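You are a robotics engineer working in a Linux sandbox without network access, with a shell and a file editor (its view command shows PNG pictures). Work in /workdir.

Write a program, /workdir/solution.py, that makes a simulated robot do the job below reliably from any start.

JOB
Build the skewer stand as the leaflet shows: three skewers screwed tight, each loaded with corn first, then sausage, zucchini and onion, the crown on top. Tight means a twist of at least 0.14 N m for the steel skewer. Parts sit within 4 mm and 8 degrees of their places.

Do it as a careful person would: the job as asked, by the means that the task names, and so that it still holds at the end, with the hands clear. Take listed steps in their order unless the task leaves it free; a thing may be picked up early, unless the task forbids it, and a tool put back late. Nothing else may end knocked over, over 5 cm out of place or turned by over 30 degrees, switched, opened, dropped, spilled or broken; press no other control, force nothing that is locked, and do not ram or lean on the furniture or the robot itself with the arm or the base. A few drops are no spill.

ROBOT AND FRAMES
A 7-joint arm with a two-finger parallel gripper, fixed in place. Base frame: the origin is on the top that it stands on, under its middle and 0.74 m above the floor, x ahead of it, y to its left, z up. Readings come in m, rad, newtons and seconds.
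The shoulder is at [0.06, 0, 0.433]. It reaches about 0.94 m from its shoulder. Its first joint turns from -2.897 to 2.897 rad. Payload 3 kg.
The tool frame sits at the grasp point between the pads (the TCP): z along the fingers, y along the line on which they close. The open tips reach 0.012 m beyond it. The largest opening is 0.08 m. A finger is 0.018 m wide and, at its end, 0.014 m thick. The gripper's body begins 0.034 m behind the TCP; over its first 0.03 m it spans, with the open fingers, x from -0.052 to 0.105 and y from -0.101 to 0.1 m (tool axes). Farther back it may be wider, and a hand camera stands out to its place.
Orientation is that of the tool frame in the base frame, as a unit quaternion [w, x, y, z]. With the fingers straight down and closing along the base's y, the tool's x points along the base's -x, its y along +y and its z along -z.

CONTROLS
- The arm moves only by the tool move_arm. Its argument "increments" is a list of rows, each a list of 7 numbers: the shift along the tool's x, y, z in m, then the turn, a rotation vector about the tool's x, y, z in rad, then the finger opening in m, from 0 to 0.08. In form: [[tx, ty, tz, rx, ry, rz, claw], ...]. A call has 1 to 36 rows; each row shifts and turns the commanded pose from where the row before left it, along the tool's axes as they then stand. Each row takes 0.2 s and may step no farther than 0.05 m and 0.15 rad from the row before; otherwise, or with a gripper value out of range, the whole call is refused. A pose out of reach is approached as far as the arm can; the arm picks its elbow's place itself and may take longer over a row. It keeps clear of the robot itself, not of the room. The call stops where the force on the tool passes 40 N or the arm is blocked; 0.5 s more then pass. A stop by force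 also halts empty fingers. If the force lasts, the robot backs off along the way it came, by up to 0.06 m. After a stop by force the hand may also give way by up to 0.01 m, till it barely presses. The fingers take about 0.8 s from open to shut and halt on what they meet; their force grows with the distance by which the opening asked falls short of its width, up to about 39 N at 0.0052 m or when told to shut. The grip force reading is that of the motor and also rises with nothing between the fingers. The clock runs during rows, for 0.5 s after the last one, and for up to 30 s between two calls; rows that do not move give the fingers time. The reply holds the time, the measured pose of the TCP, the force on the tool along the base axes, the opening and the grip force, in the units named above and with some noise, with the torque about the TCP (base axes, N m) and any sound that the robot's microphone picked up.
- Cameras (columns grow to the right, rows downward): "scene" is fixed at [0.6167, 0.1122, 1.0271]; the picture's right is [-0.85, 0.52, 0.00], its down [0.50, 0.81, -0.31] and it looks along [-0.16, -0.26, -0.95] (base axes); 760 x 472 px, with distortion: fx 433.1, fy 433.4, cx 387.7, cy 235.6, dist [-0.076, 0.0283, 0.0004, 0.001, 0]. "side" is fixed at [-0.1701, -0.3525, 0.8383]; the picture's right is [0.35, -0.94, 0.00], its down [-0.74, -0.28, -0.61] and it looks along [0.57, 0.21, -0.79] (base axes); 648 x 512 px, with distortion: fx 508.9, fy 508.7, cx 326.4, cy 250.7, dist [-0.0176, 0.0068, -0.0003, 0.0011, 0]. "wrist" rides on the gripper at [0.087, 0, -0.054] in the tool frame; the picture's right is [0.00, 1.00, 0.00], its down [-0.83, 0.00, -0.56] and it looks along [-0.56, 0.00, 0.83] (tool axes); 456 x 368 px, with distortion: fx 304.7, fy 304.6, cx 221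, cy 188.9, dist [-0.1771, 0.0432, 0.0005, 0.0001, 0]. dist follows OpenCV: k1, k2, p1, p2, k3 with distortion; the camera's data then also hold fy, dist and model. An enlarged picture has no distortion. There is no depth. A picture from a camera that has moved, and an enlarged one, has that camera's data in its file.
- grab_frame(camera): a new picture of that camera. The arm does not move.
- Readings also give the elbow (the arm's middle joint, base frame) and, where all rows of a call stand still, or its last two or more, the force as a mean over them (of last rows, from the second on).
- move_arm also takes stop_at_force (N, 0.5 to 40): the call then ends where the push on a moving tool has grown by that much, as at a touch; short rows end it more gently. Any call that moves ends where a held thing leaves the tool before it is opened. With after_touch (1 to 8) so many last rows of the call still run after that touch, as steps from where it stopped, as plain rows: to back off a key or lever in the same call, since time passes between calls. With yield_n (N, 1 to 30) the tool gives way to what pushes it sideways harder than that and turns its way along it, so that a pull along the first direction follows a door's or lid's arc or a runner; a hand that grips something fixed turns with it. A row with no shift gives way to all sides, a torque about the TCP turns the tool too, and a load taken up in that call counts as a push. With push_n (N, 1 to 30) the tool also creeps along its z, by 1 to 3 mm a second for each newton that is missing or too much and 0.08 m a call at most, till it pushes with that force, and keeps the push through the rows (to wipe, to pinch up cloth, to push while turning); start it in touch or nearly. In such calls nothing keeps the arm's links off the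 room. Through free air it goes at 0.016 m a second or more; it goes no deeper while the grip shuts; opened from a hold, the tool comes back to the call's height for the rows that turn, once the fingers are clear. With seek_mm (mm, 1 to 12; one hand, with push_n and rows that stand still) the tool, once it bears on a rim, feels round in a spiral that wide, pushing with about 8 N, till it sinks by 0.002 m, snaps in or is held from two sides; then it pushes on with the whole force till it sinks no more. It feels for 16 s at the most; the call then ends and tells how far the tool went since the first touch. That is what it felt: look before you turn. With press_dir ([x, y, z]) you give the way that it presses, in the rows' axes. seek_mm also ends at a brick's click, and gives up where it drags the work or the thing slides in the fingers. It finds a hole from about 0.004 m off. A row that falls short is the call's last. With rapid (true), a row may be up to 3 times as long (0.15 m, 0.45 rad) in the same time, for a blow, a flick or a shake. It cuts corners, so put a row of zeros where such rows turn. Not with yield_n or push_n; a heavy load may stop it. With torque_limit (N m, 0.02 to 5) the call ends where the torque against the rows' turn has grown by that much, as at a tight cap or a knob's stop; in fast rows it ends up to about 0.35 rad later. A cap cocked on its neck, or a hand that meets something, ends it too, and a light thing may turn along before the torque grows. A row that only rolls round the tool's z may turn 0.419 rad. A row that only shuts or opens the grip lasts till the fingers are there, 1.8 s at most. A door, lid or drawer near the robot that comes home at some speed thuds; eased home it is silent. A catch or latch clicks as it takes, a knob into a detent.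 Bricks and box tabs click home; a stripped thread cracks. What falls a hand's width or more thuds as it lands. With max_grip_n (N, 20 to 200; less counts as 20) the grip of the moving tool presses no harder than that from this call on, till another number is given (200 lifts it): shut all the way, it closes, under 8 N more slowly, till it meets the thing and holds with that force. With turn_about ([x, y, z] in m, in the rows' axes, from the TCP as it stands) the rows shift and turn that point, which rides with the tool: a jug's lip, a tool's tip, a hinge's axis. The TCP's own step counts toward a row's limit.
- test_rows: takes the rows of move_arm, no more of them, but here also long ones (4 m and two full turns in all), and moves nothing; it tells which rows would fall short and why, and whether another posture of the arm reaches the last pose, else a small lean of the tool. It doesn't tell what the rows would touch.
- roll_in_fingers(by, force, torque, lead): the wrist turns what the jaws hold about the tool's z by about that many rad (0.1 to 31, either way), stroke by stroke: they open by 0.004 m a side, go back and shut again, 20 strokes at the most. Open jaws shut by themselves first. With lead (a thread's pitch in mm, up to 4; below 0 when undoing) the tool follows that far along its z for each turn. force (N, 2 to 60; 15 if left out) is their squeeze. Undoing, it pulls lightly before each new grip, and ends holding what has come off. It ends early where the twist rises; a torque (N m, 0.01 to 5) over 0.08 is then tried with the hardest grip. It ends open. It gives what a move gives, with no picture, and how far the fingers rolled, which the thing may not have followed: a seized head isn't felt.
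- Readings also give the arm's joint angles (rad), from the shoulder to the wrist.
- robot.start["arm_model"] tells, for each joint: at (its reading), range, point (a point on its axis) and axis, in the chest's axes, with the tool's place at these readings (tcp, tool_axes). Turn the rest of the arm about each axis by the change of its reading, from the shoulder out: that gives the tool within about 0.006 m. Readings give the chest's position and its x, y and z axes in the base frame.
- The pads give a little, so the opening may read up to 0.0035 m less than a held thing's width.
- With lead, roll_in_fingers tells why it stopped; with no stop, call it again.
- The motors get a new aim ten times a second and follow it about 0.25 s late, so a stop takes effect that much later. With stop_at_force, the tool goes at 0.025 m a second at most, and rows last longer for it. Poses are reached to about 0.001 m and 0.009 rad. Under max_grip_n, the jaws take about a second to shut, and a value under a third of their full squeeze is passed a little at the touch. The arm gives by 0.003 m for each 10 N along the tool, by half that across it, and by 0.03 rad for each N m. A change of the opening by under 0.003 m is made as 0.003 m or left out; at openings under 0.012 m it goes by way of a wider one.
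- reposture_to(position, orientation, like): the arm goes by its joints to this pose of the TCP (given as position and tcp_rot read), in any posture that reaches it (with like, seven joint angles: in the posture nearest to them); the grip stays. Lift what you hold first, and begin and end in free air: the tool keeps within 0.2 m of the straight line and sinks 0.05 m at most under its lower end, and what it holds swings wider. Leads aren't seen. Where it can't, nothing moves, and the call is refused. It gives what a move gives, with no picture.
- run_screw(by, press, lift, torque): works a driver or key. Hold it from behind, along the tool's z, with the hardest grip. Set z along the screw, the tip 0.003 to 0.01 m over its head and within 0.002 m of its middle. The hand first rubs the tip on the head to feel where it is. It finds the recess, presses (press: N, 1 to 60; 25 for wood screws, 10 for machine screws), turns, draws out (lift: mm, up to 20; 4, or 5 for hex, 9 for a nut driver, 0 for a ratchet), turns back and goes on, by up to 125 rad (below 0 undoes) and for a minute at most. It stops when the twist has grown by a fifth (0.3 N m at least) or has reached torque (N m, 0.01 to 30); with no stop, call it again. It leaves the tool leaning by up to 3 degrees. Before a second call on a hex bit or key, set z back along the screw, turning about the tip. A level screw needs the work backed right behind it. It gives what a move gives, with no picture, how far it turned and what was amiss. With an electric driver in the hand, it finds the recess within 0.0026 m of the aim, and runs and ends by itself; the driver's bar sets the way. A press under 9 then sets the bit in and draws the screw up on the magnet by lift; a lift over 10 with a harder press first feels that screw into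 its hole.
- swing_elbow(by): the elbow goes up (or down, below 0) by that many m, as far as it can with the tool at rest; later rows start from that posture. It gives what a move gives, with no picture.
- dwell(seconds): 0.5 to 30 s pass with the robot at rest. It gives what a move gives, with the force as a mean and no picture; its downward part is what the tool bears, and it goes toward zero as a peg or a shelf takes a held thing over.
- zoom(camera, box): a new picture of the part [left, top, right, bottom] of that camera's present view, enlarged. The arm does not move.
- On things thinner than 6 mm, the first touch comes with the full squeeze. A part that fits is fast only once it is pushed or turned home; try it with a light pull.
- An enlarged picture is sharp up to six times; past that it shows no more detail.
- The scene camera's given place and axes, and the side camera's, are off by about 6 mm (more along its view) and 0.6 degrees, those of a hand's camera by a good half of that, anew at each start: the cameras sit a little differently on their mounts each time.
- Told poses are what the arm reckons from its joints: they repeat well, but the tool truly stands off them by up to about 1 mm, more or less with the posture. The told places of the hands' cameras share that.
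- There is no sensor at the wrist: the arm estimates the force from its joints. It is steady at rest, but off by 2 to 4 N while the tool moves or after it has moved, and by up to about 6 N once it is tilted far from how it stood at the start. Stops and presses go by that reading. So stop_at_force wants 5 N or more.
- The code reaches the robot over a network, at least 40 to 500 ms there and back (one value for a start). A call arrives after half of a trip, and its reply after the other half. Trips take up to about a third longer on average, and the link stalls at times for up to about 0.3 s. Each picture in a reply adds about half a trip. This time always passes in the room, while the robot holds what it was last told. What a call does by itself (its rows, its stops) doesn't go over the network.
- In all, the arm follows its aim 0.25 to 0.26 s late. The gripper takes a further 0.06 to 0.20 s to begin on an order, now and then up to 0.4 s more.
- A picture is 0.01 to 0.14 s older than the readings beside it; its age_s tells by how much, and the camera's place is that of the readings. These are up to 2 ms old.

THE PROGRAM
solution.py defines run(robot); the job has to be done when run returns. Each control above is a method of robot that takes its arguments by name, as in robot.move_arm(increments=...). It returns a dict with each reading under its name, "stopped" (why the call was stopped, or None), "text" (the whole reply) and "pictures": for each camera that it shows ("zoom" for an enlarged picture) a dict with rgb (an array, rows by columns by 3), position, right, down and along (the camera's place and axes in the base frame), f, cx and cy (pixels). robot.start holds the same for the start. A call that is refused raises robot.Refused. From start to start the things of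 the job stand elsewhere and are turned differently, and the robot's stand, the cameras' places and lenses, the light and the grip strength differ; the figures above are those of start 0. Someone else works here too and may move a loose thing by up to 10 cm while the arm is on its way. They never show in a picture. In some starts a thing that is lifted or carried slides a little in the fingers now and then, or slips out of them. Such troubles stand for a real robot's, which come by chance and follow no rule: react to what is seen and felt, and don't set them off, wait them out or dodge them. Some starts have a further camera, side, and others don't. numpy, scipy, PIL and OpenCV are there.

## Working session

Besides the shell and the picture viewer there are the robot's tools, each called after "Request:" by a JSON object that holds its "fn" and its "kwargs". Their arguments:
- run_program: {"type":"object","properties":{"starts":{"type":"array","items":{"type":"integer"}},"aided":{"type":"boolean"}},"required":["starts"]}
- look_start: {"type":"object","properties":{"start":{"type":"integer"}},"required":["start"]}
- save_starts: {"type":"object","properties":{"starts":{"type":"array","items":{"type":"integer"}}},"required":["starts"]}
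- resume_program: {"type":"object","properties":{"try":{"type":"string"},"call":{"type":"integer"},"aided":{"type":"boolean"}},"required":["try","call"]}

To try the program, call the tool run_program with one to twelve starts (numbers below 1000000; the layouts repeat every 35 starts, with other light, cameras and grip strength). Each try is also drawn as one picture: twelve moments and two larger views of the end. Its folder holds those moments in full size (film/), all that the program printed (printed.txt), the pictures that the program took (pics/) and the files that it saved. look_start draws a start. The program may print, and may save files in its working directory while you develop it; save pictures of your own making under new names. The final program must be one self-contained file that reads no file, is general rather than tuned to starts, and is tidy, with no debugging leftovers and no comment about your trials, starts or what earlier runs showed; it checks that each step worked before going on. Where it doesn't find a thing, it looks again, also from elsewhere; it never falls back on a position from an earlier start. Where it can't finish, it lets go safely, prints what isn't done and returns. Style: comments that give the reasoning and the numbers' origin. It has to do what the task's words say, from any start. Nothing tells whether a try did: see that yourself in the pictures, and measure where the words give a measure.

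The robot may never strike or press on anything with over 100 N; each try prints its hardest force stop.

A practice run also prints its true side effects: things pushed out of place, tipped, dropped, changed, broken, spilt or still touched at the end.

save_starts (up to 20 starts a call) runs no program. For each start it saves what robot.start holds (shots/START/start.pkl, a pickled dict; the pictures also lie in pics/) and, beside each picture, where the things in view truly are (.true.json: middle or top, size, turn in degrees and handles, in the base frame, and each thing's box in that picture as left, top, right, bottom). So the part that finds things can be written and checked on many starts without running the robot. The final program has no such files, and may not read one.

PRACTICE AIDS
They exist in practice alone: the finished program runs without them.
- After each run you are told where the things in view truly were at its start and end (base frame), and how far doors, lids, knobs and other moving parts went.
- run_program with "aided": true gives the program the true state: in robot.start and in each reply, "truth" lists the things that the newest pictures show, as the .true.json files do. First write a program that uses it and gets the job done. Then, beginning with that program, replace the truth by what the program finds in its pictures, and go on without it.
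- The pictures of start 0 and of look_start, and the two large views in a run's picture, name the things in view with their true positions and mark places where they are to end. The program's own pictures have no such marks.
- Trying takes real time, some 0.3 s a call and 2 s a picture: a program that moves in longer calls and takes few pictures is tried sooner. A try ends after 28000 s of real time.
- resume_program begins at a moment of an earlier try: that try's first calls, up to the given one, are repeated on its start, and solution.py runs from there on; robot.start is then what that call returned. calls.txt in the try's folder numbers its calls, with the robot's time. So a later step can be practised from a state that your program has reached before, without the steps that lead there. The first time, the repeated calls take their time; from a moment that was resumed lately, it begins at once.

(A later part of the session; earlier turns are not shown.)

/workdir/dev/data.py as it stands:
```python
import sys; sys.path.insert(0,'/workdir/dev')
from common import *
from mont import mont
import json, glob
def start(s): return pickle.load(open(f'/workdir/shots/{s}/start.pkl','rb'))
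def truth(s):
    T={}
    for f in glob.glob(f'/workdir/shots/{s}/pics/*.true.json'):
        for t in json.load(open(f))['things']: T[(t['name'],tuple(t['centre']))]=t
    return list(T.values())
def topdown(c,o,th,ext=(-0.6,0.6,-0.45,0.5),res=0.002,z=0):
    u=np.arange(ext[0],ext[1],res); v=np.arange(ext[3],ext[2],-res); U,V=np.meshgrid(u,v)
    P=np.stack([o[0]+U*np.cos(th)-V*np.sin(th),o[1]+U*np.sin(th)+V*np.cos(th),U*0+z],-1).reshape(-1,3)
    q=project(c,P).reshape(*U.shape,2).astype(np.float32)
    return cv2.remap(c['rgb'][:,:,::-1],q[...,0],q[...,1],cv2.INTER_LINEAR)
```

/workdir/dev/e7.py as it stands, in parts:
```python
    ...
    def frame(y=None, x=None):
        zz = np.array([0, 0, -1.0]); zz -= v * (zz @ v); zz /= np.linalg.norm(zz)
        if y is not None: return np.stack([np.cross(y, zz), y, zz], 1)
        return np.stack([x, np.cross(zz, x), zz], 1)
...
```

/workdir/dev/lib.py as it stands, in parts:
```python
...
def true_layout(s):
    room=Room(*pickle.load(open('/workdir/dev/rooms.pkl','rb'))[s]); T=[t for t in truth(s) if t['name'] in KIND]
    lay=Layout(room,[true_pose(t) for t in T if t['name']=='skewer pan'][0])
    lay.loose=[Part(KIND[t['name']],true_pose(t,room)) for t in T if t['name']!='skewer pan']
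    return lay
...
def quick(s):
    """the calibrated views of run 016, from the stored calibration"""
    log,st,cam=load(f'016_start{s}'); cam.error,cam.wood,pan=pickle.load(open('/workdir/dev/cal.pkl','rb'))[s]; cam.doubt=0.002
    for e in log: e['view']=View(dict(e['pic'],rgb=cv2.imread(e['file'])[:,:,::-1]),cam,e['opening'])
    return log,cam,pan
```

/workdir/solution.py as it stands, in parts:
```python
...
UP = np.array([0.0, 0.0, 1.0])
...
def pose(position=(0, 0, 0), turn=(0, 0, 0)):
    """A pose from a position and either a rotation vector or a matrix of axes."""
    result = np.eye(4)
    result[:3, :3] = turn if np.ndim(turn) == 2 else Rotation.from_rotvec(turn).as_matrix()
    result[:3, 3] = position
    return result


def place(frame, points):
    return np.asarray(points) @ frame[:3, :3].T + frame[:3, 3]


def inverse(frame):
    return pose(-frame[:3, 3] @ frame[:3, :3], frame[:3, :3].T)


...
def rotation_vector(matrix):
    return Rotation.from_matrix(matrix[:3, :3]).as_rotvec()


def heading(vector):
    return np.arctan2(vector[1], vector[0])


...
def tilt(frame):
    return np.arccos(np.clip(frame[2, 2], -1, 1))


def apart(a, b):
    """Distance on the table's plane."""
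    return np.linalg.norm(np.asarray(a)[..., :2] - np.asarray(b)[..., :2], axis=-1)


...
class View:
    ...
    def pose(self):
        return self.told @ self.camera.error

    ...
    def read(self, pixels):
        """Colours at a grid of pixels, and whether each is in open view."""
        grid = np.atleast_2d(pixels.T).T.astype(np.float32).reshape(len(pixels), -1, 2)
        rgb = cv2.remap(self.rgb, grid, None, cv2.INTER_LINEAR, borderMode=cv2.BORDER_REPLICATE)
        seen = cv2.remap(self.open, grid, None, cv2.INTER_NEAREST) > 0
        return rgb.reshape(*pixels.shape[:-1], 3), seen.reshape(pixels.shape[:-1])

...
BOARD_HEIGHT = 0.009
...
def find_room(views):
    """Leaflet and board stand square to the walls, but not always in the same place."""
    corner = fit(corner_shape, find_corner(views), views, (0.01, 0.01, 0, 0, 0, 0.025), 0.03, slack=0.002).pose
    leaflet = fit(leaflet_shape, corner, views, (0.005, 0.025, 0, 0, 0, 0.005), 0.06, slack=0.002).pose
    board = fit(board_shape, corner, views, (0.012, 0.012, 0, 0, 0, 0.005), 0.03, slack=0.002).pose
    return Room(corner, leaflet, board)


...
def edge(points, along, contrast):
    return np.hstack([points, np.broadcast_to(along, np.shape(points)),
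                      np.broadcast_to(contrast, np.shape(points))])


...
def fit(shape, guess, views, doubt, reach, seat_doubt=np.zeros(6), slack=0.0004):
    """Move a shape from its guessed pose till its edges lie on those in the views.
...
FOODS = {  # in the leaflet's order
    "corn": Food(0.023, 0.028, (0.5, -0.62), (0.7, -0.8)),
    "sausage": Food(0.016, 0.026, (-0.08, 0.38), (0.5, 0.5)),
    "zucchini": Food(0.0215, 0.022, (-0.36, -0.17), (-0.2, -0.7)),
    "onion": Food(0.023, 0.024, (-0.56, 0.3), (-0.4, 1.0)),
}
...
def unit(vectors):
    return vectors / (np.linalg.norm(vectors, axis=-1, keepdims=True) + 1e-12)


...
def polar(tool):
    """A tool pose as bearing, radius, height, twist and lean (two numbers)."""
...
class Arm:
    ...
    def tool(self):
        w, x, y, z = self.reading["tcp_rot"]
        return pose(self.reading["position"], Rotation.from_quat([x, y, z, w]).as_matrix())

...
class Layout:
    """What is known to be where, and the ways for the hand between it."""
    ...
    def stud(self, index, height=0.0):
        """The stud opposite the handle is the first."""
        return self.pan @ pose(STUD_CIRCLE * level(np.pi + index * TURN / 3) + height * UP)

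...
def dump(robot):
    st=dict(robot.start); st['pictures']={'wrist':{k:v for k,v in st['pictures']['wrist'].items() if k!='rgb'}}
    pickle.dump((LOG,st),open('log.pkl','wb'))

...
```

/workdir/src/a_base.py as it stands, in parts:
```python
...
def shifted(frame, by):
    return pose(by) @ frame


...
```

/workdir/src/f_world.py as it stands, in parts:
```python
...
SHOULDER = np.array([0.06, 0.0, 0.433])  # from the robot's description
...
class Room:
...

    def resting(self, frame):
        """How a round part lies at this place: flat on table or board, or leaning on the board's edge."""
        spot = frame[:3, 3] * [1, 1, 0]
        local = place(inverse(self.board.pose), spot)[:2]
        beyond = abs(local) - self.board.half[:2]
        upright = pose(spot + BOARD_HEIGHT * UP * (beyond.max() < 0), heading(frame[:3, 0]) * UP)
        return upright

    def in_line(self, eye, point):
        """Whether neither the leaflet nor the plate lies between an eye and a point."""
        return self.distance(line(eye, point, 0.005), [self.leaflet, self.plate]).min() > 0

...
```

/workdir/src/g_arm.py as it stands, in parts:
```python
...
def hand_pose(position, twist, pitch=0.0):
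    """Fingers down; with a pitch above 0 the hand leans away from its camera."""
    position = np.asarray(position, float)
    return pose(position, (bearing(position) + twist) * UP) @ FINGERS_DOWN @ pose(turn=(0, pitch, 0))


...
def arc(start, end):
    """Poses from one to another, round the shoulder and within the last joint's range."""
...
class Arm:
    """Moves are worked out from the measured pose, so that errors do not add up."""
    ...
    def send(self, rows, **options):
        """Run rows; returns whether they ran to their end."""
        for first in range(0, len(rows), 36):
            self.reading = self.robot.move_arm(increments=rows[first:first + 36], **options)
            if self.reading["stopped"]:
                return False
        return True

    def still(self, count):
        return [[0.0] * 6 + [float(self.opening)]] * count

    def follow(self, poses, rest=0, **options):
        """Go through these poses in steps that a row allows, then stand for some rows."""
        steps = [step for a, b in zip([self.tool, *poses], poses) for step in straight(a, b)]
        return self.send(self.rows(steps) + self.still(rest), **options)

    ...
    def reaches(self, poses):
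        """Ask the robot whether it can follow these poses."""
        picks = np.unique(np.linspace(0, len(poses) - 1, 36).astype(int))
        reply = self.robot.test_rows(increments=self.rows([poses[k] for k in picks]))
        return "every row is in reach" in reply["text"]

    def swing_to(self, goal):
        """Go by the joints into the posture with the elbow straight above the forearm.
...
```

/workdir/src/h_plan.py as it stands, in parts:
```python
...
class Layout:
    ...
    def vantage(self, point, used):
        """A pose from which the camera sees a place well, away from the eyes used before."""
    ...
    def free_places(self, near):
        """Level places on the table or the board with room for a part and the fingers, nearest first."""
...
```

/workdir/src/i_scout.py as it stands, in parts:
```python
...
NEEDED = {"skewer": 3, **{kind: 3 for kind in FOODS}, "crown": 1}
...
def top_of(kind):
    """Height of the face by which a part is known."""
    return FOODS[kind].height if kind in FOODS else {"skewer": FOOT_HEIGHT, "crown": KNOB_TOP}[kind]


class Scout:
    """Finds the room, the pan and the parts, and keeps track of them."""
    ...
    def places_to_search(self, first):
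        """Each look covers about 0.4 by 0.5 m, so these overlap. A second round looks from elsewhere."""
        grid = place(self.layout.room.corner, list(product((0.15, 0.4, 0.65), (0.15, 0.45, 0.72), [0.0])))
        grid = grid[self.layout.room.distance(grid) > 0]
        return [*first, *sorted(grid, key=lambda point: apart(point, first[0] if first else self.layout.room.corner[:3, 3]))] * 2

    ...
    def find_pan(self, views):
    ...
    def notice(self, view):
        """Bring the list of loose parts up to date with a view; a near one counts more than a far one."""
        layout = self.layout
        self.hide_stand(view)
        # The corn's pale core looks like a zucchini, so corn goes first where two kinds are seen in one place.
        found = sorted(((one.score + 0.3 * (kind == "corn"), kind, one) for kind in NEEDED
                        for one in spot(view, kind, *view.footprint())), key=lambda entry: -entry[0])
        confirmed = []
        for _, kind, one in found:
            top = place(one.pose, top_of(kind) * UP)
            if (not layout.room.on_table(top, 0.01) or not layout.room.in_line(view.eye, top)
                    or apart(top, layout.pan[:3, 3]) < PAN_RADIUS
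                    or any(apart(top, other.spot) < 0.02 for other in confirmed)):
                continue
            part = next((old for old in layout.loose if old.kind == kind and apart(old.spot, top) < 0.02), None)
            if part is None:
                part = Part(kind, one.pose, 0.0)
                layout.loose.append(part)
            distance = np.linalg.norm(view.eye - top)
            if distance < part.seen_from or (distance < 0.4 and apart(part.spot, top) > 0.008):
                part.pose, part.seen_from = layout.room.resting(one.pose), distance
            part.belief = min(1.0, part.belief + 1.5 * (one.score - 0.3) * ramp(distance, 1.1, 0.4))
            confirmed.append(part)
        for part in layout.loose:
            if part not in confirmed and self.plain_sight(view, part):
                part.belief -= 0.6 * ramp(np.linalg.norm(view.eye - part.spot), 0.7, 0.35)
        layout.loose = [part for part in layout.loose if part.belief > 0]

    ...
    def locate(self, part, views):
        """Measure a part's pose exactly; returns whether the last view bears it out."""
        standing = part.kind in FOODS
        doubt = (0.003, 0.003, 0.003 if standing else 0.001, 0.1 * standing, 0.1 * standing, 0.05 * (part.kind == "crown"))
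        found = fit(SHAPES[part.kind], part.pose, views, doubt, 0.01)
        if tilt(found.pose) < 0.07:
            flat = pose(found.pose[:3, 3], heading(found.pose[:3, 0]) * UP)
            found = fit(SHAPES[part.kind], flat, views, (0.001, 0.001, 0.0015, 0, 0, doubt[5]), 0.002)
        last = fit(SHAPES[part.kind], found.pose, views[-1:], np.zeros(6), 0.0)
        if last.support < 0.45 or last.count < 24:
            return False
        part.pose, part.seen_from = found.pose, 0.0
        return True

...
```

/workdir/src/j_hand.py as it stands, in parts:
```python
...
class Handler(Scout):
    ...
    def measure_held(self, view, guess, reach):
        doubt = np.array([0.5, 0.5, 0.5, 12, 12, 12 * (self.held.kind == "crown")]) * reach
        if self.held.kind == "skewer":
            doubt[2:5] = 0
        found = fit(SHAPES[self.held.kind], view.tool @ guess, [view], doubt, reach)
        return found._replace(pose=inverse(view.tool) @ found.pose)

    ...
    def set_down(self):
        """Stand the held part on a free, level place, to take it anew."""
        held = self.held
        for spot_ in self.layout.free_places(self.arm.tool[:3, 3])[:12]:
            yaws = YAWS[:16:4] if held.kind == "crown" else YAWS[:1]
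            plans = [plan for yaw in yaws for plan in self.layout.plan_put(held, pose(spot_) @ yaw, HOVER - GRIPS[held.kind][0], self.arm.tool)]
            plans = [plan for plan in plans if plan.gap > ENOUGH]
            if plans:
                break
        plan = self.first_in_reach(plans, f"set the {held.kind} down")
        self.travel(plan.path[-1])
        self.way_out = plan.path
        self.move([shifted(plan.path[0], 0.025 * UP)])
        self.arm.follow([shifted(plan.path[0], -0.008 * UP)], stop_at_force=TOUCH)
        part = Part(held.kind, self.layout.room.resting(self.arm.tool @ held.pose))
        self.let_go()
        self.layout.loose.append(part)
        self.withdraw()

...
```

```bash
cd /workdir; export OMP_NUM_THREADS=1
python3 - <<'E'
p='/workdir/src/f_world.py'; s=open(p).read()
a=s.index('    def resting(self'); b=s.index('    def in_line(self')
s=s[:a]+'''    def rests(self, kind, frame):
        """How a part seen about here may lie, the likeliest first: flat, or propped on the board's edge."""
        spot, yaw = frame[:3, 3] * [1, 1, 0], heading(frame[:3, 0]) * UP
        local, half = place(inverse(self.board.pose), spot) * [1, 1, 0], self.board.half
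        beyond = (abs(local) - half)[:2].max()
        found = [pose(spot + BOARD_HEIGHT * UP * (beyond < 0), yaw)]
        if kind in FOODS and -0.005 < beyond < FOODS[kind].radius + 0.015:
            radius, height = FOODS[kind][:2]
            outward = self.board.pose[:3, :3] @ unit((local - local.clip(0.01 - half, half - 0.01)) * [1, 1, 0])
            # Propped up, its top face lies about 0.007 farther out than its underside.
            lean = np.arctan(BOARD_HEIGHT / (radius + np.clip(beyond - 0.007, 0, radius)))
            propped = pose(spot + np.sin(lean) * (radius * UP - height * outward), lean * np.cross(UP, outward))
            found.insert(0 if 0.004 < beyond < radius + 0.003 else 1, propped)
        return found

'''+s[b:]
open(p,'w').write(s)
p='/workdir/src/i_scout.py'; s=open(p).read()
s=s.replace("layout.room.resting(one.pose), distance","layout.room.rests(kind, one.pose)[0], distance")
s=s.replace('''        standing = part.kind in FOODS
        doubt = (0.003, 0.003, 0.003 if standing else 0.001, 0.1 * standing, 0.1 * standing, 0.05 * (part.kind == "crown"))
        found = fit(SHAPES[part.kind], part.pose, views, doubt, 0.01)
''','''        lean, yaw = 0.08 * (part.kind in FOODS), 0.05 * (part.kind == "crown")
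        top = pose(place(part.pose, top_of(part.kind) * UP), part.pose[:3, :3])
        guesses = self.layout.room.rests(part.kind, top) + [part.pose]
        found = max((fit(SHAPES[part.kind], guess, views, (0.003, 0.003, 0.001 + lean / 40, lean, lean, yaw), 0.01)
                     for guess in guesses), key=lambda one: one.support)
''').replace("0, 0, doubt[5]), 0.002)","0, 0, yaw / 4), 0.002)")
open(p,'w').write(s)
p='/workdir/src/j_hand.py'; s=open(p).read()
s=s.replace("self.layout.room.resting(self.arm.tool @ held.pose))","self.layout.room.rests(held.kind, self.arm.tool @ held.pose)[0])")
open(p,'w').write(s)
E
cat > dev/trace.py <<'E'
# dev only: prints what the job does, and the truth beside it when aided
import time as _time, traceback as _tb, pickle
np.set_printoptions(precision=4,suppress=True,linewidth=200)
_KIND={'corn wheel':'corn','sausage slice':'sausage','zucchini slice':'zucchini','onion slice':'onion','steel skewer':'skewer','skewer crown':'crown','skewer pan':'pan'}
class _Spy:
    def __init__(s,r): s.r=r; s.start=r.start; s.Refused=r.Refused; s.n=0; s.t=0; s.truth=r.start.get('truth')
    def __getattr__(s,name):
        f=getattr(s.r,name)
        def g(**k):
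            s.n+=1; o=f(**k); s.t=o.get('time',s.t)
            if o.get('truth'): s.truth=o['truth']
            heard=[l for l in o['text'].split('\n') if l.startswith('heard')]
            if o.get('stopped') or heard: _say(s,'  !',name,(o.get('stopped') or '')[:110],*heard,'z',o['position'][2],'F',o['wrist_force'])
            return o
        return g
def _say(r,*a): print('%d/%.0f'%(r.n,r.t),*a)
def _near(r,kind,p):
    c=[t for t in (r.truth or []) if _KIND.get(t['name'])==kind]
    if not c: return ''
    t=min(c,key=lambda t:np.linalg.norm(np.array(t['centre'])-p)); return 'true-est %s tilt %s'%(((np.array(t['centre'])-p)*1e3).round(1),t['tilt'])
def _mid(kind,P): return place(P,(0.0105,0,0.017) if kind=='crown' else (0,0,(FOODS[kind].height if kind in FOODS else 0.156)/2))
def _wrap(cls,name,after,before=None):
    f=getattr(cls,name)
    def g(self,*a,**k):
        if before: before(self,*a,**k)
        o=f(self,*a,**k)
        if after: after(self,o,*a,**k)
        return o
    setattr(cls,name,g)
_VIEWS=[]
def _looked(s,v): _VIEWS.append((s.robot.n,v.opening))
_wrap(Scout,'look',_looked)
def _state(s):
    L=s.layout
    return dict(error=s.camera.error,wood=s.camera.wood,seat=s.camera.seat,room=(L.room.corner,*L.room.frames),pan=L.pan,stacks=[list(x) for x in L.stacks],loose=[(p.kind,p.pose,p.belief) for p in L.loose],held=s.held and (s.held.kind,s.held.pose,s.in_sight))
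_STATES={}
def _keep(s):
    if s.layout: _STATES[s.robot.n]=_state(s)
def _surveyed(s,o):
    _say(s.robot,'surveyed; seat',(s.camera.error[:3,3]*1e3).round(1),'pan',s.layout.pan[:2,3],_near(s.robot,'pan',place(s.layout.pan,(0.0117,0,0.013))),{k:[round(float(p.belief),1) for p in s.layout.loose if p.kind==k] for k in NEEDED})
_wrap(Scout,'survey',_surveyed)
_wrap(Scout,'locate',lambda s,o,part,views:(len(views)>1 or not o) and _say(s.robot,'  locate',len(views),part.kind,o,part.spot.round(3),'tilt %.0f'%np.degrees(tilt(part.pose)),_near(s.robot,part.kind,_mid(part.kind,part.pose))))
_wrap(Handler,'close_in',lambda s,p,part,suits:_say(s.robot,'  plan gap %.0f lean %.2f r %.2f twist %.0f q3 %.2f'%(p.gap*1e3,np.pi-tilt(p.path[0]),apart(part.spot,SHOULDER),np.degrees(polar(p.path[0])[3]),s.arm.reading['joint angles'][2])))
def _cg(s,view):
    _keep(s); P=view.tool@s.held.pose; now=s.measure_held(view,s.in_sight,0.002); d=inverse(s.in_sight)@now.pose
    _say(s.robot,'  held o',s.arm.reading['opening'],'ref-est',((s.in_sight-s.held.pose)[:3,3]*1e3).round(1),'now-ref',((now.pose-s.in_sight)[:3,3]*1e3).round(1),'%.1f deg s%.2f'%(np.degrees(np.linalg.norm(rotation_vector(d))),now.support),_near(s.robot,s.held.kind,_mid(s.held.kind,P)))
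_wrap(Handler,'check_grip',None,_cg)
_wrap(Scout,'locate_pan',lambda s,o,v:_say(s.robot,'  pan moved',((o-s.layout.pan)[:2,3]*1e3).round(1),'%.2f deg'%np.degrees(rotation_vector(o@inverse(s.layout.pan))[2])))
_wrap(Handler,'lower_onto',lambda s,g,plan,*a:_say(s.robot,'  on: z %.4f'%(s.arm.tool@s.held.pose)[2,3],'gap %.0f sweep %.1f'%(plan.gap*1e3,plan.sweep)))
for _n in ('screw_on','tighten','load','set_down'):
    _wrap(Builder,_n,None,lambda s,*a,_n=_n:(_keep(s),_say(s.robot,_n.upper(),*a)))
def _tr(s,index,*a): _say(s.robot,'  skewer',[(t['centre'],t['yaw'],t['tilt']) for t in (s.robot.truth or []) if t['name']=='steel skewer' and apart(t['centre'],s.layout.stud(index)[:3,3])<0.02])
_wrap(Builder,'screw_on',lambda s,o,i:_tr(s,i)); _wrap(Builder,'tighten',lambda s,o,i:_tr(s,i))
_run=run
def run(robot):
    spy=_Spy(robot); t0=_time.time()
    try: _run(spy)
    except Exception: print(_tb.format_exc())
    finally:
        _say(spy,'END real %.0f cpu %.0f'%(_time.time()-t0,_time.process_time())); pickle.dump((_STATES,_VIEWS),open('states.pkl','wb'))
E
cat > dev/mk.py <<'E'
# builds solution.py = src + the given dev files
import sys,glob
src=''.join(open(f).read() for f in sorted(glob.glob('/workdir/src/[a-y]_*.py')))
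for f in sys.argv[1:]: src+='\n'+open(f).read()
open('/workdir/solution.py','w').write(src)
E
cat > dev/t23.py <<'E'
from lib import *
import time
class R: pass
for s in (26,5,19,24,1):
    log,cam,pan=quick(s); sc=Scout.__new__(Scout); sc.camera=cam; sc.held=None
    V=[e['view'] for e in log if e['tag'] in('survey','pan')]; t0=time.time()
    sc.layout=Layout(find_room(V)); t1=time.time(); sc.find_pan(V); t2=time.time()
    print(s,'pan err',(sc.layout.pan-pan)[:2,3].round(3)); sc.layout.pan=pan
    for v in V: sc.notice(v)
    t3=time.time(); T=true_layout(s).loose
    print({k:[(round(float(p.belief),1),int(1e3*min([apart(p.spot,q.spot) for q in T if q.kind==k]+[1]))) for p in sc.layout.loose if p.kind==k] for k in NEEDED},np.round([t1-t0,t2-t1,t3-t2],1))
    for p in sc.places_to_search([])[:9]:
        v=sc.layout.vantage(p,[]); print(None if v is None else polar(v).round(2)[1:],end=' ')
    print(time.time()-t3, sc.layout.free_places(pan[:3,3])[:2])
E
cd dev; python3 t23.py
```

```text
26 pan err [ 0.001 -0.   ]
{'skewer': [(1.0, 1), (1.0, 1), (1.0, 84)], 'corn': [(1.0, 5), (1.0, 3), (0.4, 4)], 'sausage': [(1.0, 5), (1.0, 9), (1.0, 4)], 'zucchini': [(1.0, 1), (1.0, 3), (0.8, 8)], 'onion': [(1.0, 5), (1.0, 4), (1.0, 6)], 'crown': [(1.0, 7), (0.2, 404), (0.2, 262)]} [1.5 0.2 3.8]
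[0.6  0.24 3.14 0.   0.55] [ 0.6   0.24  3.14 -0.    0.55] [0.42 0.24 0.   0.   0.55] [0.6  0.24 3.14 0.   0.55] [ 0.42  0.24  3.14 -0.    0.55] [ 0.33  0.24  0.   -0.    0.3 ] [ 0.33  0.24  0.   -0.    0.55] [0.33 0.31 3.14 0.   0.  ] [0.6  0.24 3.14 0.   0.55] 0.36578798294067383 [[0.48 0.   0.  ]
 [0.42 0.03 0.  ]]
5 pan err [ 0.001 -0.001]
{'skewer': [(1.0, 5), (1.0, 3), (1.0, 101), (0.6, 213), (0.4, 225), (0.3, 277), (0.5, 295), (0.0, 241)], 'corn': [(1.0, 2), (1.0, 8), (0.4, 3)], 'sausage': [(1.0, 2), (1.0, 3), (0.4, 4)], 'zucchini': [(1.0, 7), (1.0, 4), (0.6, 5)], 'onion': [(0.6, 2), (1.0, 5), (1.0, 6)], 'crown': [(1.0, 1)]} [1.6 0.2 3.2]
[ 0.6   0.24  3.14 -0.    0.55] [ 0.6   0.24  3.14 -0.    0.55] [ 0.42  0.24  0.   -0.    0.55] [ 0.6   0.24  3.14 -0.    0.55] [ 0.42  0.24  3.14 -0.    0.55] [0.42 0.24 0.   0.   0.55] [0.33 0.24 0.   0.   0.55] [0.51 0.24 3.14 0.   0.  ] [ 0.6   0.24  3.14 -0.    0.55] 0.3388669490814209 [[0.33 0.27 0.  ]
 [0.3  0.3  0.  ]]
19 pan err [ 0. -0.]
{'skewer': [(1.0, 116), (1.0, 3), (1.0, 2), (0.4, 268), (0.1, 477), (0.0, 170)], 'corn': [(1.0, 4), (1.0, 0), (1.0, 10)], 'sausage': [(1.0, 1), (1.0, 5), (1.0, 2)], 'zucchini': [(1.0, 2), (0.6, 3), (1.0, 7)], 'onion': [(1.0, 4), (1.0, 5), (0.7, 4)], 'crown': [(1.0, 3), (0.0, 576), (0.1, 409), (0.3, 234), (0.1, 26)]} [1.4 0.2 3.6]
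[0.6  0.24 3.14 0.   0.55] [ 0.6   0.24  3.14 -0.    0.55] [ 0.42  0.24  0.   -0.    0.55] [ 0.6   0.24  3.14 -0.    0.55] [ 0.42  0.24  3.14 -0.    0.55] [0.33 0.24 1.57 0.   0.3 ] [ 0.33  0.24  0.   -0.    0.55] None [0.6  0.24 3.14 0.   0.55] 0.4091055393218994 [[0.33 0.24 0.  ]
 [0.33 0.27 0.  ]]
24 pan err [-0. -0.]
{'skewer': [(1.0, 2), (1.0, 0), (0.3, 171), (0.1, 436)], 'corn': [(1.0, 6), (1.0, 2), (1.0, 1)], 'sausage': [(1.0, 2), (1.0, 8), (0.5, 2)], 'zucchini': [(1.0, 8), (1.0, 3), (1.0, 9), (0.5, 109)], 'onion': [(1.0, 2), (1.0, 5), (0.3, 5)], 'crown': [(1.0, 3), (0.2, 217), (0.2, 252), (0.0, 21)]} [1.7 0.2 3.5]
[ 0.6   0.24  3.14 -0.    0.55] [0.51 0.24 3.14 0.   0.55] [0.33 0.24 0.   0.   0.55] [0.51 0.24 3.14 0.   0.3 ] [ 0.42  0.24  3.14 -0.    0.55] [ 0.33  0.24  0.   -0.    0.55] [ 0.33  0.24 -0.   -0.    0.55] None [ 0.6   0.24  3.14 -0.    0.55] 0.3943815231323242 [[ 0.54  -0.27   0.009]
 [ 0.45   0.09   0.   ]]
1 pan err [-0.     0.002]
{'skewer': [(0.9, 91), (1.0, 2), (1.0, 4), (0.3, 80), (0.0, 137), (0.0, 135)], 'corn': [(1.0, 5), (1.0, 2), (1.0, 7)], 'sausage': [(1.0, 3), (1.0, 5), (1.0, 8)], 'zucchini': [(1.0, 6), (1.0, 2), (1.0, 3), (0.3, 231)], 'onion': [(1.0, 3), (1.0, 7), (1.0, 2)], 'crown': [(1.0, 1), (0.1, 573), (0.0, 522), (0.1, 21), (0.0, 373)]} [1.8 0.2 3.7]
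[0.6  0.24 3.14 0.   0.55] [0.51 0.24 3.14 0.   0.55] [ 0.33  0.24 -1.57 -0.    0.3 ] [0.42 0.24 3.14 0.   0.55] [0.51 0.24 3.14 0.   0.55] [0.33 0.24 0.   0.   0.55] [ 0.33  0.24 -0.   -0.    0.55] [ 0.6   0.24 -1.57  0.    0.  ] [0.6  0.24 3.14 0.   0.55] 0.39818453788757324 [[0.42 0.   0.  ]
 [0.45 0.   0.  ]]
```

```bash
cd /workdir; python3 dev/mk.py dev/trace.py; python3 -m pyflakes solution.py 2>&1 | head
```

```text
python3.13: No module named pyflakes
```

Request:
{"fn": "run_program", "kwargs": {"starts": [1], "aided": true}}

```text
start 1: the program ran to its end; ended at 1140 s after 689 calls; force stops 0; side effects: none; picture: runs/017_start1/film.png
truly, at the start (base frame, m): skewer pan middle [0.214, -0.361, 0.013], turned -178.0 degrees; corn wheel middle [0.604, -0.125, 0.014], turned -86.0 degrees; sausage slice middle [0.362, -0.224, 0.022], turned 36.0 degrees; zucchini slice middle [0.623, -0.416, 0.011], turned 179.0 degrees; onion slice middle [0.49, -0.135, 0.012], turned -133.0 degrees; corn wheel middle [0.282, -0.208, 0.014], turned 39.0 degrees; sausage slice middle [0.561, -0.463, 0.022], turned 44.0 degrees; zucchini slice middle [0.512, -0.229, 0.02], turned 60.0 degrees; onion slice middle [0.578, -0.3, 0.017], turned -179.0 degrees; corn wheel middle [0.324, -0.085, 0.014], turned -58.0 degrees; sausage slice middle [0.537, -0.542, 0.013], turned 153.0 degrees; zucchini slice middle [0.461, -0.432, 0.02], turned 85.0 degrees; onion slice middle [0.475, -0.304, 0.021], turned 154.0 degrees; skewer crown middle [-0.011, -0.311, 0.017], turned -168.0 degrees; steel skewer middle [0.068, -0.425, 0.078], turned 163.0 degrees; steel skewer middle [0.006, -0.417, 0.078], turned 158.0 degrees
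truly, at the end (base frame, m): skewer pan middle [0.213, -0.361, 0.013], turned -177.0 degrees; corn wheel middle [0.249, -0.35, 0.046], turned -69.0 degrees; sausage slice middle [0.176, -0.353, 0.073], turned -9.0 degrees; zucchini slice middle [0.249, -0.35, 0.097], turned -155.0 degrees; onion slice middle [0.176, -0.353, 0.12], turned 177.0 degrees; corn wheel middle [0.215, -0.415, 0.046], turned -34.0 degrees; sausage slice middle [0.215, -0.414, 0.073], turned -13.0 degrees; zucchini slice middle [0.176, -0.353, 0.097], turned -51.0 degrees; onion slice middle [0.249, -0.351, 0.12], turned -132.0 degrees; corn wheel middle [0.176, -0.353, 0.046], turned -18.0 degrees; sausage slice middle [0.249, -0.35, 0.073], turned -162.0 degrees; zucchini slice middle [0.216, -0.415, 0.097], turned 66.0 degrees; onion slice middle [0.216, -0.415, 0.12], turned 97.0 degrees; skewer crown middle [-0.011, -0.311, 0.017], turned -168.0 degrees; steel skewer middle [0.216, -0.415, 0.092], turned -45.0 degrees; steel skewer middle [0.176, -0.353, 0.092], turned 41.0 degrees
9   held o 0.0397 ref-est [ 0.1 -0.1 -0.6] now-ref [ 0.3 -0.1 -0.2] 0.1 deg s0.94 true-est [0.1 0.3 1.2] tilt 0
584/999   pan moved [-1.1 -0.1] 0.04 deg
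590/1007   on: z 0.1292 gap 30 sweep 0.0
592/1010 LOAD onion 2
600/1020   locate 2 onion True [ 0.491 -0.135 -0.002] tilt 0 true-est [-0.7  0.   2.3] tilt 0
600/1020   plan gap 18 lean 0.00 r 0.45 twist 40 q3 -2.17
610/1034   held o 0.0446 ref-est [-0.1 -0.  -0.5] now-ref [ 0.2 -0.  -0.2] 0.2 deg s0.90 true-est [-0.3  0.5  2.2] tilt 1
610/1034   pan moved [-0.5 -0.2] 0.03 deg
616/1042   on: z 0.1252 gap 30 sweep 0.0
618/1045 LOAD onion 0
626/1054   locate 2 onion True [ 0.476 -0.305  0.006] tilt 0 true-est [-0.9  0.9  3.1] tilt 0
626/1054   plan gap 30 lean 0.00 r 0.52 twist 21 q3 -2.20
637/1069   held o 0.0445 ref-est [-0.3  0.1 -0.8] now-ref [ 0.3 -0.2 -0.3] 0.2 deg s0.80 true-est [-0.1  1.4  3.5] tilt 0
637/1069   pan moved [-0.5 -0.2] -0.00 deg
643/1077   on: z 0.1264 gap 30 sweep 0.0
645/1079 LOAD onion 1
650/1087   locate 2 onion True [ 0.574 -0.301  0.005] tilt 15 true-est [0.5 0.7 0.7] tilt 14
650/1087   plan gap 19 lean 0.12 r 0.60 twist 15 q3 -2.21
658/1100   held o 0.0449 ref-est [ 0.  -0.   0.2] now-ref [-0.1  0.1  0.1] 0.2 deg s0.80 true-est [ 0.1 -0.2  0.8] tilt 1
Trying again: the pan is not where it was
659/1101 SET_DOWN
663/1107   ! move_arm stopped in row 1: the force on the tool changed by as much as was asked; the commanded pose now lies on the ro z 0.025 F [0.0, -0.8, 1.3]
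665/1110 LOAD onion 1
673/1118   locate 2 onion True [ 0.42  -0.36   0.007] tilt 0 true-est [-0.4 -0.2  2.3] tilt 0
673/1118   plan gap 30 lean 0.00 r 0.51 twist 75 q3 -2.16
685/1133   held o 0.0448 ref-est [-0.1 -0.1 -0.8] now-ref [-0.   0.1  0.1] 0.2 deg s0.90 true-est [0.3 0.7 1.9] tilt 0
685/1133   pan moved [-1.1 -0.2] 0.04 deg
687/1137   on: z 0.1259 gap 30 sweep 0.0
689/1140 LOAD crown None
Trying again: there is no way to grip the crown
689/1140 LOAD crown None
Trying again: there is no way to grip the crown
689/1140 LOAD crown None
Trying again: there is no way to grip the crown
689/1140 LOAD crown None
Trying again: there is no way to grip the crown
689/1140 LOAD crown None
Trying again: there is no way to grip the crown
689/1140 LOAD crown None
Trying again: there is no way to grip the crown
689/1140 LOAD crown None
Trying again: there is no way to grip the crown
689/1140 LOAD crown None
Trying again: there is no way to grip the crown
Stopped: there is no way to grip the crown
689/1140 END real 889 cpu 33
```

```bash
cd /workdir; head -75 runs/017_start1/printed.txt | cut -c1-190
```

```text
57/87 surveyed; seat [-1.8  0.9 10.1] pan [ 0.2141 -0.3727] true-est [0.4 0.  0. ] tilt 0 {'skewer': [0.9, 1.0, 1.0, 0.3, 0.0, 0.0], 'corn': [1.0, 1.0, 1.0], 'sausage': [1.0, 1.0, 1.0], 'zuc
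57/87 SCREW_ON 2
62/94   locate 2 skewer True [ 0.006 -0.417 -0.   ] tilt 0 true-est [-0.2 -0.1  0.3] tilt 0
62/94   plan gap 26 lean 0.00 r 0.42 twist -45 q3 -0.73
71/112   held o 0.0056 ref-est [ 0.8 -0.4 -0. ] now-ref [ 0.5  0.  -0. ] 0.0 deg s0.88 true-est [ 0.1 -0.   0.3] tilt 0
71/112   pan moved [-0.6 -0.2] 0.02 deg
77/118   ! move_arm stopped in row 1: the force on the tool changed by as much as was asked; the commanded pose now lies on the ro z 0.1529 F [0.3, -0.2, 0.7]
77/118   on: z 0.0169 gap 30 sweep 4.2
123/241   skewer [([0.177, -0.353, 0.092], 51.0, 0)]
123/241 TIGHTEN 2
twist 0.1675
144/276   skewer [([0.177, -0.353, 0.092], 40.0, 0)]
144/276 SCREW_ON 0
149/282   locate 2 skewer True [ 0.066 -0.425  0.001] tilt 0 true-est [ 1.5  0.3 -1. ] tilt 0
149/282   plan gap 30 lean 0.00 r 0.43 twist 52 q3 -1.89
161/300   held o 0.0055 ref-est [0.6 0.1 0. ] now-ref [-0.2 -0.4 -0. ] 0.0 deg s0.96 true-est [ 0.3  1.6 -1.5] tilt 0
161/300   pan moved [ 0.3 -0. ] 0.03 deg
167/307   ! move_arm stopped in row 1: the force on the tool changed by as much as was asked; the commanded pose now lies on the ro z 0.1628 F [1.3, 0.3, -0.4]
169/308   held o 0.0055 ref-est [0.6 0.1 0. ] now-ref [-0.9 -0.2 -0. ] 0.0 deg s0.96 true-est [ 0.1  2.2 -0.9] tilt 0
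169/308   pan moved [-0.3 -0.1] 0.01 deg
175/314   ! move_arm stopped in row 1: the force on the tool changed by as much as was asked; the commanded pose now lies on the ro z 0.1623 F [0.6, -1.4, 0.6]
177/316   held o 0.0055 ref-est [ 0.6 -0.1  0. ] now-ref [-0.2  0.  -0. ] 0.0 deg s0.96 true-est [-0.2  0.3 -1.3] tilt 1
177/316   pan moved [0. 0.] -0.00 deg
183/322   ! move_arm stopped in row 1: the force on the tool changed by as much as was asked; the commanded pose now lies on the ro z 0.1627 F [0.9, -0.4, 1.4]
185/323   held o 0.0055 ref-est [ 0.6 -0.1  0. ] now-ref [-0.6 -0.  -0. ] 0.0 deg s0.96 true-est [-0.5  1.2 -0.9] tilt 0
185/323   pan moved [-0.   0.1] 0.01 deg
191/330   ! move_arm stopped in row 1: the force on the tool changed by as much as was asked; the commanded pose now lies on the ro z 0.1627 F [-0.1, -0.3, 1.9]
193/331   held o 0.0055 ref-est [ 0.6 -0.1  0. ] now-ref [-0.8  0.1 -0. ] 0.0 deg s0.92 true-est [-0.5  0.6 -1. ] tilt 0
193/331   pan moved [-0.1  0.1] 0.01 deg
199/337   ! move_arm stopped in row 1: the force on the tool changed by as much as was asked; the commanded pose now lies on the ro z 0.1627 F [-0.5, -1.1, 1.5]
201/338   held o 0.0055 ref-est [0.6 0.  0. ] now-ref [-0.4  0.  -0. ] 0.0 deg s0.94 true-est [-0.6  0.9 -0.9] tilt 1
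201/338   pan moved [-0.1 -0.1] 0.01 deg
207/345   ! move_arm stopped in row 1: the force on the tool changed by as much as was asked; the commanded pose now lies on the ro z 0.1627 F [0.2, -1.1, 1.0]
209/346   held o 0.0055 ref-est [0.6 0.  0. ] now-ref [-0.6 -0.1 -0. ] 0.0 deg s0.94 true-est [-0.1  0.7 -0.7] tilt 1
209/346   pan moved [-0.1 -0. ] 0.01 deg
215/352   ! move_arm stopped in row 1: the force on the tool changed by as much as was asked; the commanded pose now lies on the ro z 0.1627 F [-0.7, -0.5, 2.2]
217/354   held o 0.0055 ref-est [0.6 0.  0. ] now-ref [-0.9 -0.  -0. ] 0.0 deg s0.90 true-est [-0.1  0.4 -0.4] tilt 1
217/354   pan moved [-0.2 -0. ] 0.01 deg
223/360   ! move_arm stopped in row 1: the force on the tool changed by as much as was asked; the commanded pose now lies on the ro z 0.1546 F [-3.7, 6.6, -0.1]
223/360   on: z 0.0177 gap 18 sweep 4.2
267/482   skewer [([0.216, -0.415, 0.092], -34.0, 0)]
267/482 TIGHTEN 0
twist 0.1875
285/512   skewer [([0.216, -0.415, 0.092], -45.0, 0)]
285/512 SCREW_ON 1
290/518   locate 2 skewer True [-0.076 -0.459 -0.001] tilt 0 true-est [252.5 104.7  14.5] tilt 0
290/518   plan gap 30 lean 0.00 r 0.48 twist 32 q3 -1.81
302/538   held o 0.0056 ref-est [ 0.5 -0.2 -0. ] now-ref [-0.2 -0.   0. ] 0.0 deg s0.83 true-est [-33.6 -65.3 -15.6] tilt 0
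302/538   pan moved [-0.7 -0.5] 0.04 deg
308/545   ! move_arm stopped in row 1: the force on the tool changed by as much as was asked; the commanded pose now lies on the ro z 0.1525 F [0.0, -0.6, 2.0]
308/545   on: z 0.0166 gap 17 sweep 4.2
353/666   skewer []
353/666 TIGHTEN 1
twist -0.04250000000000004
374/702   skewer []
374/702 LOAD corn 2
377/708   locate 1 corn False [ 0.322 -0.093  0.   ] tilt 0 true-est [1.9 8.1 0. ] tilt 0
379/711   locate 2 corn True [ 0.324 -0.086 -0.001] tilt 0 true-est [-0.1  0.5  1.2] tilt 0
379/711   plan gap 30 lean 0.00 r 0.28 twist -50 q3 -2.28
386/723   held o 0.0452 ref-est [ 0.2 -0.1  0.2] now-ref [0.1 0.1 0. ] 0.1 deg s0.85 true-est [-0.2  0.7  1.4] tilt 0
386/723   pan moved [-0.5 -0.4] 0.02 deg
392/731   on: z 0.1298 gap 30 sweep 0.0
393/732   ! move_arm  heard: thud z 0.1458 F [0.3, -0.6, 1.2]
394/733 LOAD corn 0
397/737   locate 1 corn False [ 0.279 -0.211  0.   ] tilt 0 true-est [2.7 3.  0. ] tilt 0
399/740   locate 2 corn True [ 0.281 -0.209 -0.   ] tilt 0 true-est [0.6 0.5 0.3] tilt 0
399/740   plan gap 29 lean 0.00 r 0.30 twist 43 q3 -2.16
411/757   held o 0.0442 ref-est [-0.1 -0.3  0.2] now-ref [-0. -0. -0.] 0.1 deg s0.95 true-est [ 0.6 -0.4  0.3] tilt 0
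411/757   pan moved [-0.3 -0.5] -0.00 deg
417/765   on: z 0.1289 gap 30 sweep 0.0
419/767 LOAD corn 1
428/789   locate 2 corn True [ 0.604 -0.125 -0.001] tilt 0 true-est [-0.2  0.3  1.3] tilt 0
428/789   plan gap 22 lean 0.00 r 0.56 twist 13 q3 -2.10
440/806   held o 0.0456 ref-est [ 0.2 -0.1 -0. ] now-ref [ 0.  -0.1 -0. ] 0.1 deg s1.00 true-est [0.2 0.5 1.2] tilt 0
440/806   pan moved [-0.8 -0.3] 0.03 deg
```

View /workdir/runs/017_start1/film.png

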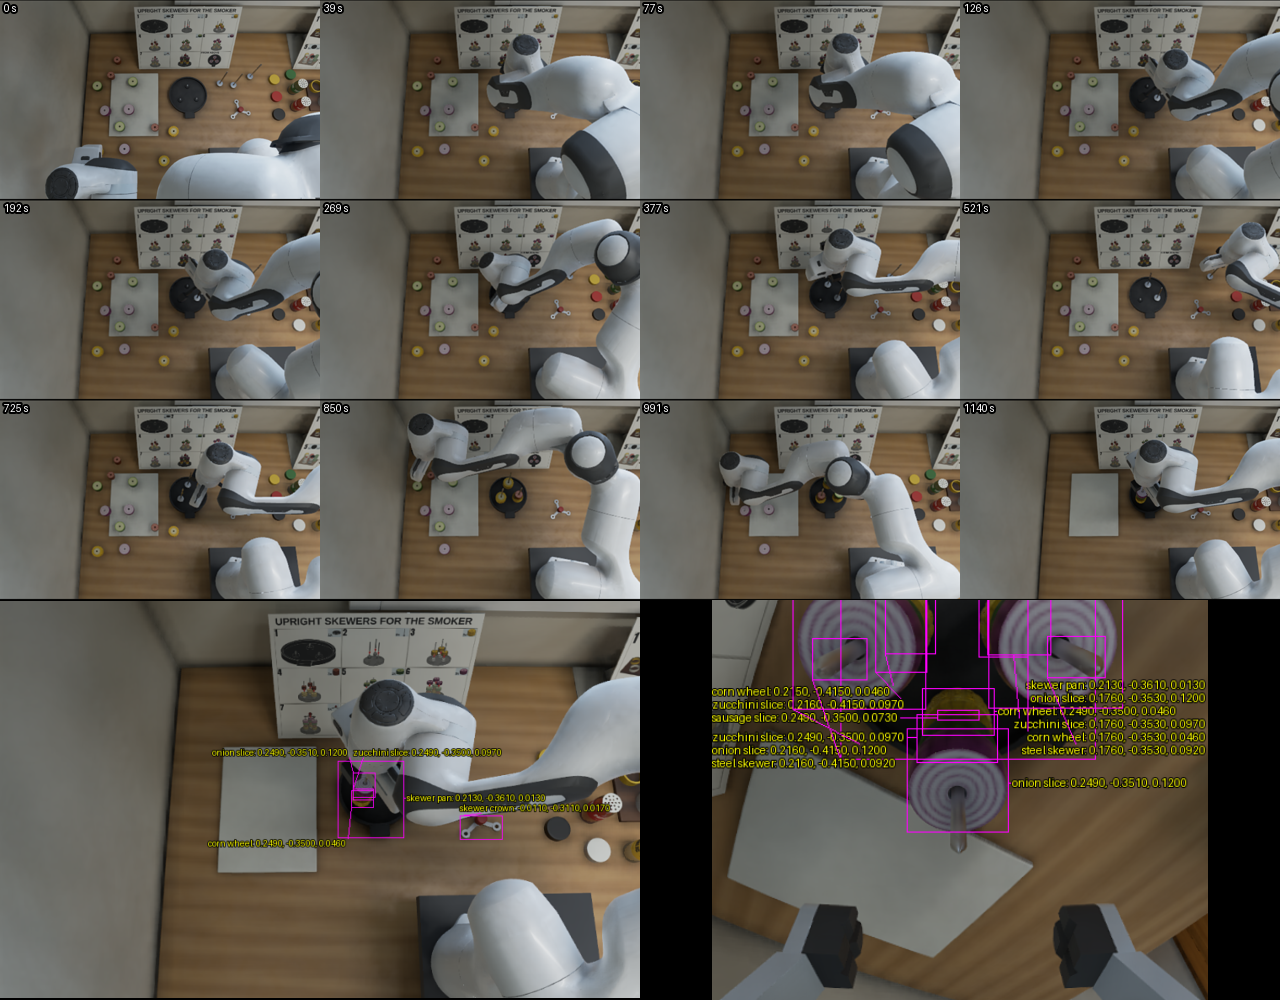

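```bash
cd /workdir; sed -n 66,82p runs/017_start1/calls.txt | cut -c1-260; grep -c . runs/017_start1/calls.txt; ls runs/017_start1/pics | grep -c png; ls -l --time-style=full-iso runs/017_start1/pics/*wrist.png | awk '{print $7,$9}' | sed 's#runs/017_start1/pics/##' | awk 'NR%6==0'; ls -l --time-style=full-iso -d runs/014_*/printed.txt runs/014_*/solution.py| awk '{print $7,$9}' | sort | head -30
```

```text
66 99.6 s grab_frame
67 101.5 s move_arm
68 101.6 s test_rows
69 109.5 s move_arm
70 111.5 s move_arm
71 111.6 s grab_frame
72 112.8 s move_arm
73 113.8 s move_arm
74 114.8 s move_arm
75 115.9 s move_arm
76 116.9 s move_arm
77 118.4 s move_arm
78 125.7 s move_arm
79 127.4 s move_arm
80 134.6 s move_arm
81 135.6 s move_arm
82 136.7 s move_arm
689
95
00:00:00.000000000 019_wrist.png
00:00:00.000000000 046_wrist.png
00:00:00.000000000 074_wrist.png
00:00:00.000000000 188_wrist.png
00:00:00.000000000 235_wrist.png
00:00:00.000000000 344_wrist.png
00:00:00.000000000 447_wrist.png
00:00:00.000000000 477_wrist.png
00:00:00.000000000 513_wrist.png
00:00:00.000000000 549_wrist.png
00:00:00.000000000 586_wrist.png
00:00:00.000000000 625_wrist.png
00:00:00.000000000 660_wrist.png
00:00:00.000000000 692_wrist.png
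00:00:00.000000000 727_wrist.png
16:42:58.200115529 runs/014_start19/solution.py
16:43:00.672722752 runs/014_start34/solution.py
16:43:00.866367990 runs/014_start7/solution.py
16:43:01.593751737 runs/014_start17/solution.py
16:43:01.695633912 runs/014_start7/printed.txt
16:43:18.419634523 runs/014_start34/printed.txt
16:43:18.467634525 runs/014_start17/printed.txt
16:43:20.551634601 runs/014_start19/printed.txt
16:43:27.081598518 runs/014_start4/solution.py
16:43:27.361877691 runs/014_start14/solution.py
16:43:27.533075621 runs/014_start10/solution.py
16:43:27.761206277 runs/014_start4/printed.txt
16:43:28.067634876 runs/014_start14/printed.txt
16:43:28.167712353 runs/014_start10/printed.txt
16:43:28.561990590 runs/014_start25/solution.py
16:43:29.243634919 runs/014_start25/printed.txt
16:43:47.467183643 runs/014_start1/solution.py
16:43:47.992701611 runs/014_start16/solution.py
16:43:49.461204064 runs/014_start2/solution.py
16:43:50.383778349 runs/014_start3/solution.py
16:44:05.019636226 runs/014_start1/printed.txt
16:44:05.071636228 runs/014_start2/printed.txt
16:44:06.787636291 runs/014_start16/printed.txt
16:44:07.339636311 runs/014_start3/printed.txt
```

```bash
cd /workdir; cat > dev/e14.py <<'E'
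import time
np.set_printoptions(precision=4,suppress=True,linewidth=200)
def run(robot):
    a=Arm(robot); out=open('trace.txt','w')
    def P(*x,**k): print(*x,file=out,**k)
    def err(g,pt=(0,0,0.016)): return '%s r%.0f'%(((place(a.tool,pt)-place(g,pt))*1e3).round(1),1e3*np.linalg.norm(rotation_vector(inverse(a.tool)@g)))
    q=lambda:np.round(a.reading['joint angles'],2)
    for k,(p,tw) in enumerate((((0.25,-0.3,0.25),0.5),((0.4,0.1,0.2),-0.8),((0.35,-0.2,0.2),2.2))):
        g=hand_pose(p,tw); a.follow(arc(a.tool,shifted(g,0.04*UP))+[g],rest=2); P('arrive',err(g),q())
        if k==0:
            for i in range(6): a.reading=robot.dwell(seconds=1); P('  dwell',err(g),end='')
            P()
        for i in range(6): a.follow([g],rest=1); P('  s',err(g),end='')
        P()
        for i in range(4):
            a.follow([shifted(g,-0.007*(i+1)*UP)],stop_at_force=6); P('  d',err(shifted(g,-0.007*(i+1)*UP)),end='')
        P()
        a.follow([g],rest=1); a.follow([g],rest=1); P('  s',err(g),end='')
        for i in range(4):
            a.send([[0,0,0.007,0,0,0,0.08]],stop_at_force=6); P('  blind',err(shifted(g,-0.007*(i+1)*UP)),end='')
        P()
    g=hand_pose((0.25,-0.3,0.25),2.9); a.follow(arc(a.tool,g),rest=1); P('strokes',q())
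    for rng in (4.2,4.2,4.2):
        for sg in (1,-1):
            t=time.time(); t0=a.reading['time']; a.send([[0,0,0.00005*sg,0,0,sg*rng/11,0.02]]*11); P(sg,q(),a.reading['elbow'],err(g)[:18],round(a.reading['time']-t0,1),round(time.time()-t,1))
    t=time.time(); a.reading=robot.swing_elbow(by=0.3); P('swing',q(),a.reading['elbow'],a.reading['time'],a.reading['text'][:100],time.time()-t)
    g=hand_pose((0.25,-0.3,0.25),2.0); a.swing_to(g); P('repost',q(),a.reading['time'])
    for rng in (3.0,3.0,3.0):
        for sg in (1,-1):
            a.send([[0,0,0.00005*sg,0,0,sg*rng/8,0.02]]*8); P(sg,q(),a.reading['elbow'])
    t=time.time(); a.reading=robot.dwell(seconds=20); P('dwell20 real',time.time()-t)
    t=time.time(); a.send(a.still(36)); P('36 rows real',time.time()-t)
    t=time.time(); a.send(a.still(1)); P('1 row real',time.time()-t)
    t=time.time(); robot.grab_frame(camera='wrist'); P('pic real',time.time()-t)
    t=time.time(); a.reaches(arc(a.tool,hand_pose((0.5,0.3,0.25),0))); P('test real',time.time()-t)
    out.close()
E
python3 dev/mk.py dev/e14.py
```

```text
(no output)
```

Request:
{"fn": "run_program", "kwargs": {"starts": [1], "aided": true}}

```text
start 1: the program ran to its end; ended at 137 s after 78 calls; force stops 0; side effects: none; picture: runs/018_start1/film.png
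truly, at the start (base frame, m): skewer pan middle [0.214, -0.361, 0.013], turned -178.0 degrees; corn wheel middle [0.604, -0.125, 0.014], turned -86.0 degrees; sausage slice middle [0.362, -0.224, 0.022], turned 36.0 degrees; zucchini slice middle [0.623, -0.416, 0.011], turned 179.0 degrees; onion slice middle [0.49, -0.135, 0.012], turned -133.0 degrees; corn wheel middle [0.282, -0.208, 0.014], turned 39.0 degrees; sausage slice middle [0.561, -0.463, 0.022], turned 44.0 degrees; zucchini slice middle [0.512, -0.229, 0.02], turned 60.0 degrees; onion slice middle [0.578, -0.3, 0.017], turned -179.0 degrees; corn wheel middle [0.324, -0.085, 0.014], turned -58.0 degrees; sausage slice middle [0.537, -0.542, 0.013], turned 153.0 degrees; zucchini slice middle [0.461, -0.432, 0.02], turned 85.0 degrees; onion slice middle [0.475, -0.304, 0.021], turned 154.0 degrees; skewer crown middle [-0.011, -0.311, 0.017], turned -168.0 degrees; steel skewer middle [0.068, -0.425, 0.078], turned 163.0 degrees; steel skewer middle [0.006, -0.417, 0.078], turned 158.0 degrees
truly, at the end (base frame, m): skewer pan middle [0.214, -0.361, 0.013], turned -178.0 degrees; corn wheel middle [0.604, -0.125, 0.014], turned -86.0 degrees; sausage slice middle [0.362, -0.224, 0.022], turned 36.0 degrees; zucchini slice middle [0.623, -0.416, 0.011], turned 179.0 degrees; onion slice middle [0.49, -0.135, 0.012], turned -133.0 degrees; corn wheel middle [0.282, -0.208, 0.014], turned 39.0 degrees; sausage slice middle [0.561, -0.463, 0.022], turned 44.0 degrees; zucchini slice middle [0.512, -0.229, 0.02], turned 60.0 degrees; onion slice middle [0.578, -0.3, 0.017], turned -179.0 degrees; corn wheel middle [0.324, -0.085, 0.014], turned -58.0 degrees; sausage slice middle [0.537, -0.542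, 0.013], turned 153.0 degrees; zucchini slice middle [0.461, -0.432, 0.02], turned 85.0 degrees; onion slice middle [0.475, -0.304, 0.021], turned 154.0 degrees; skewer crown middle [-0.011, -0.311, 0.017], turned -168.0 degrees; steel skewer middle [0.068, -0.425, 0.078], turned 163.0 degrees; steel skewer middle [0.006, -0.417, 0.078], turned 158.0 degrees
```

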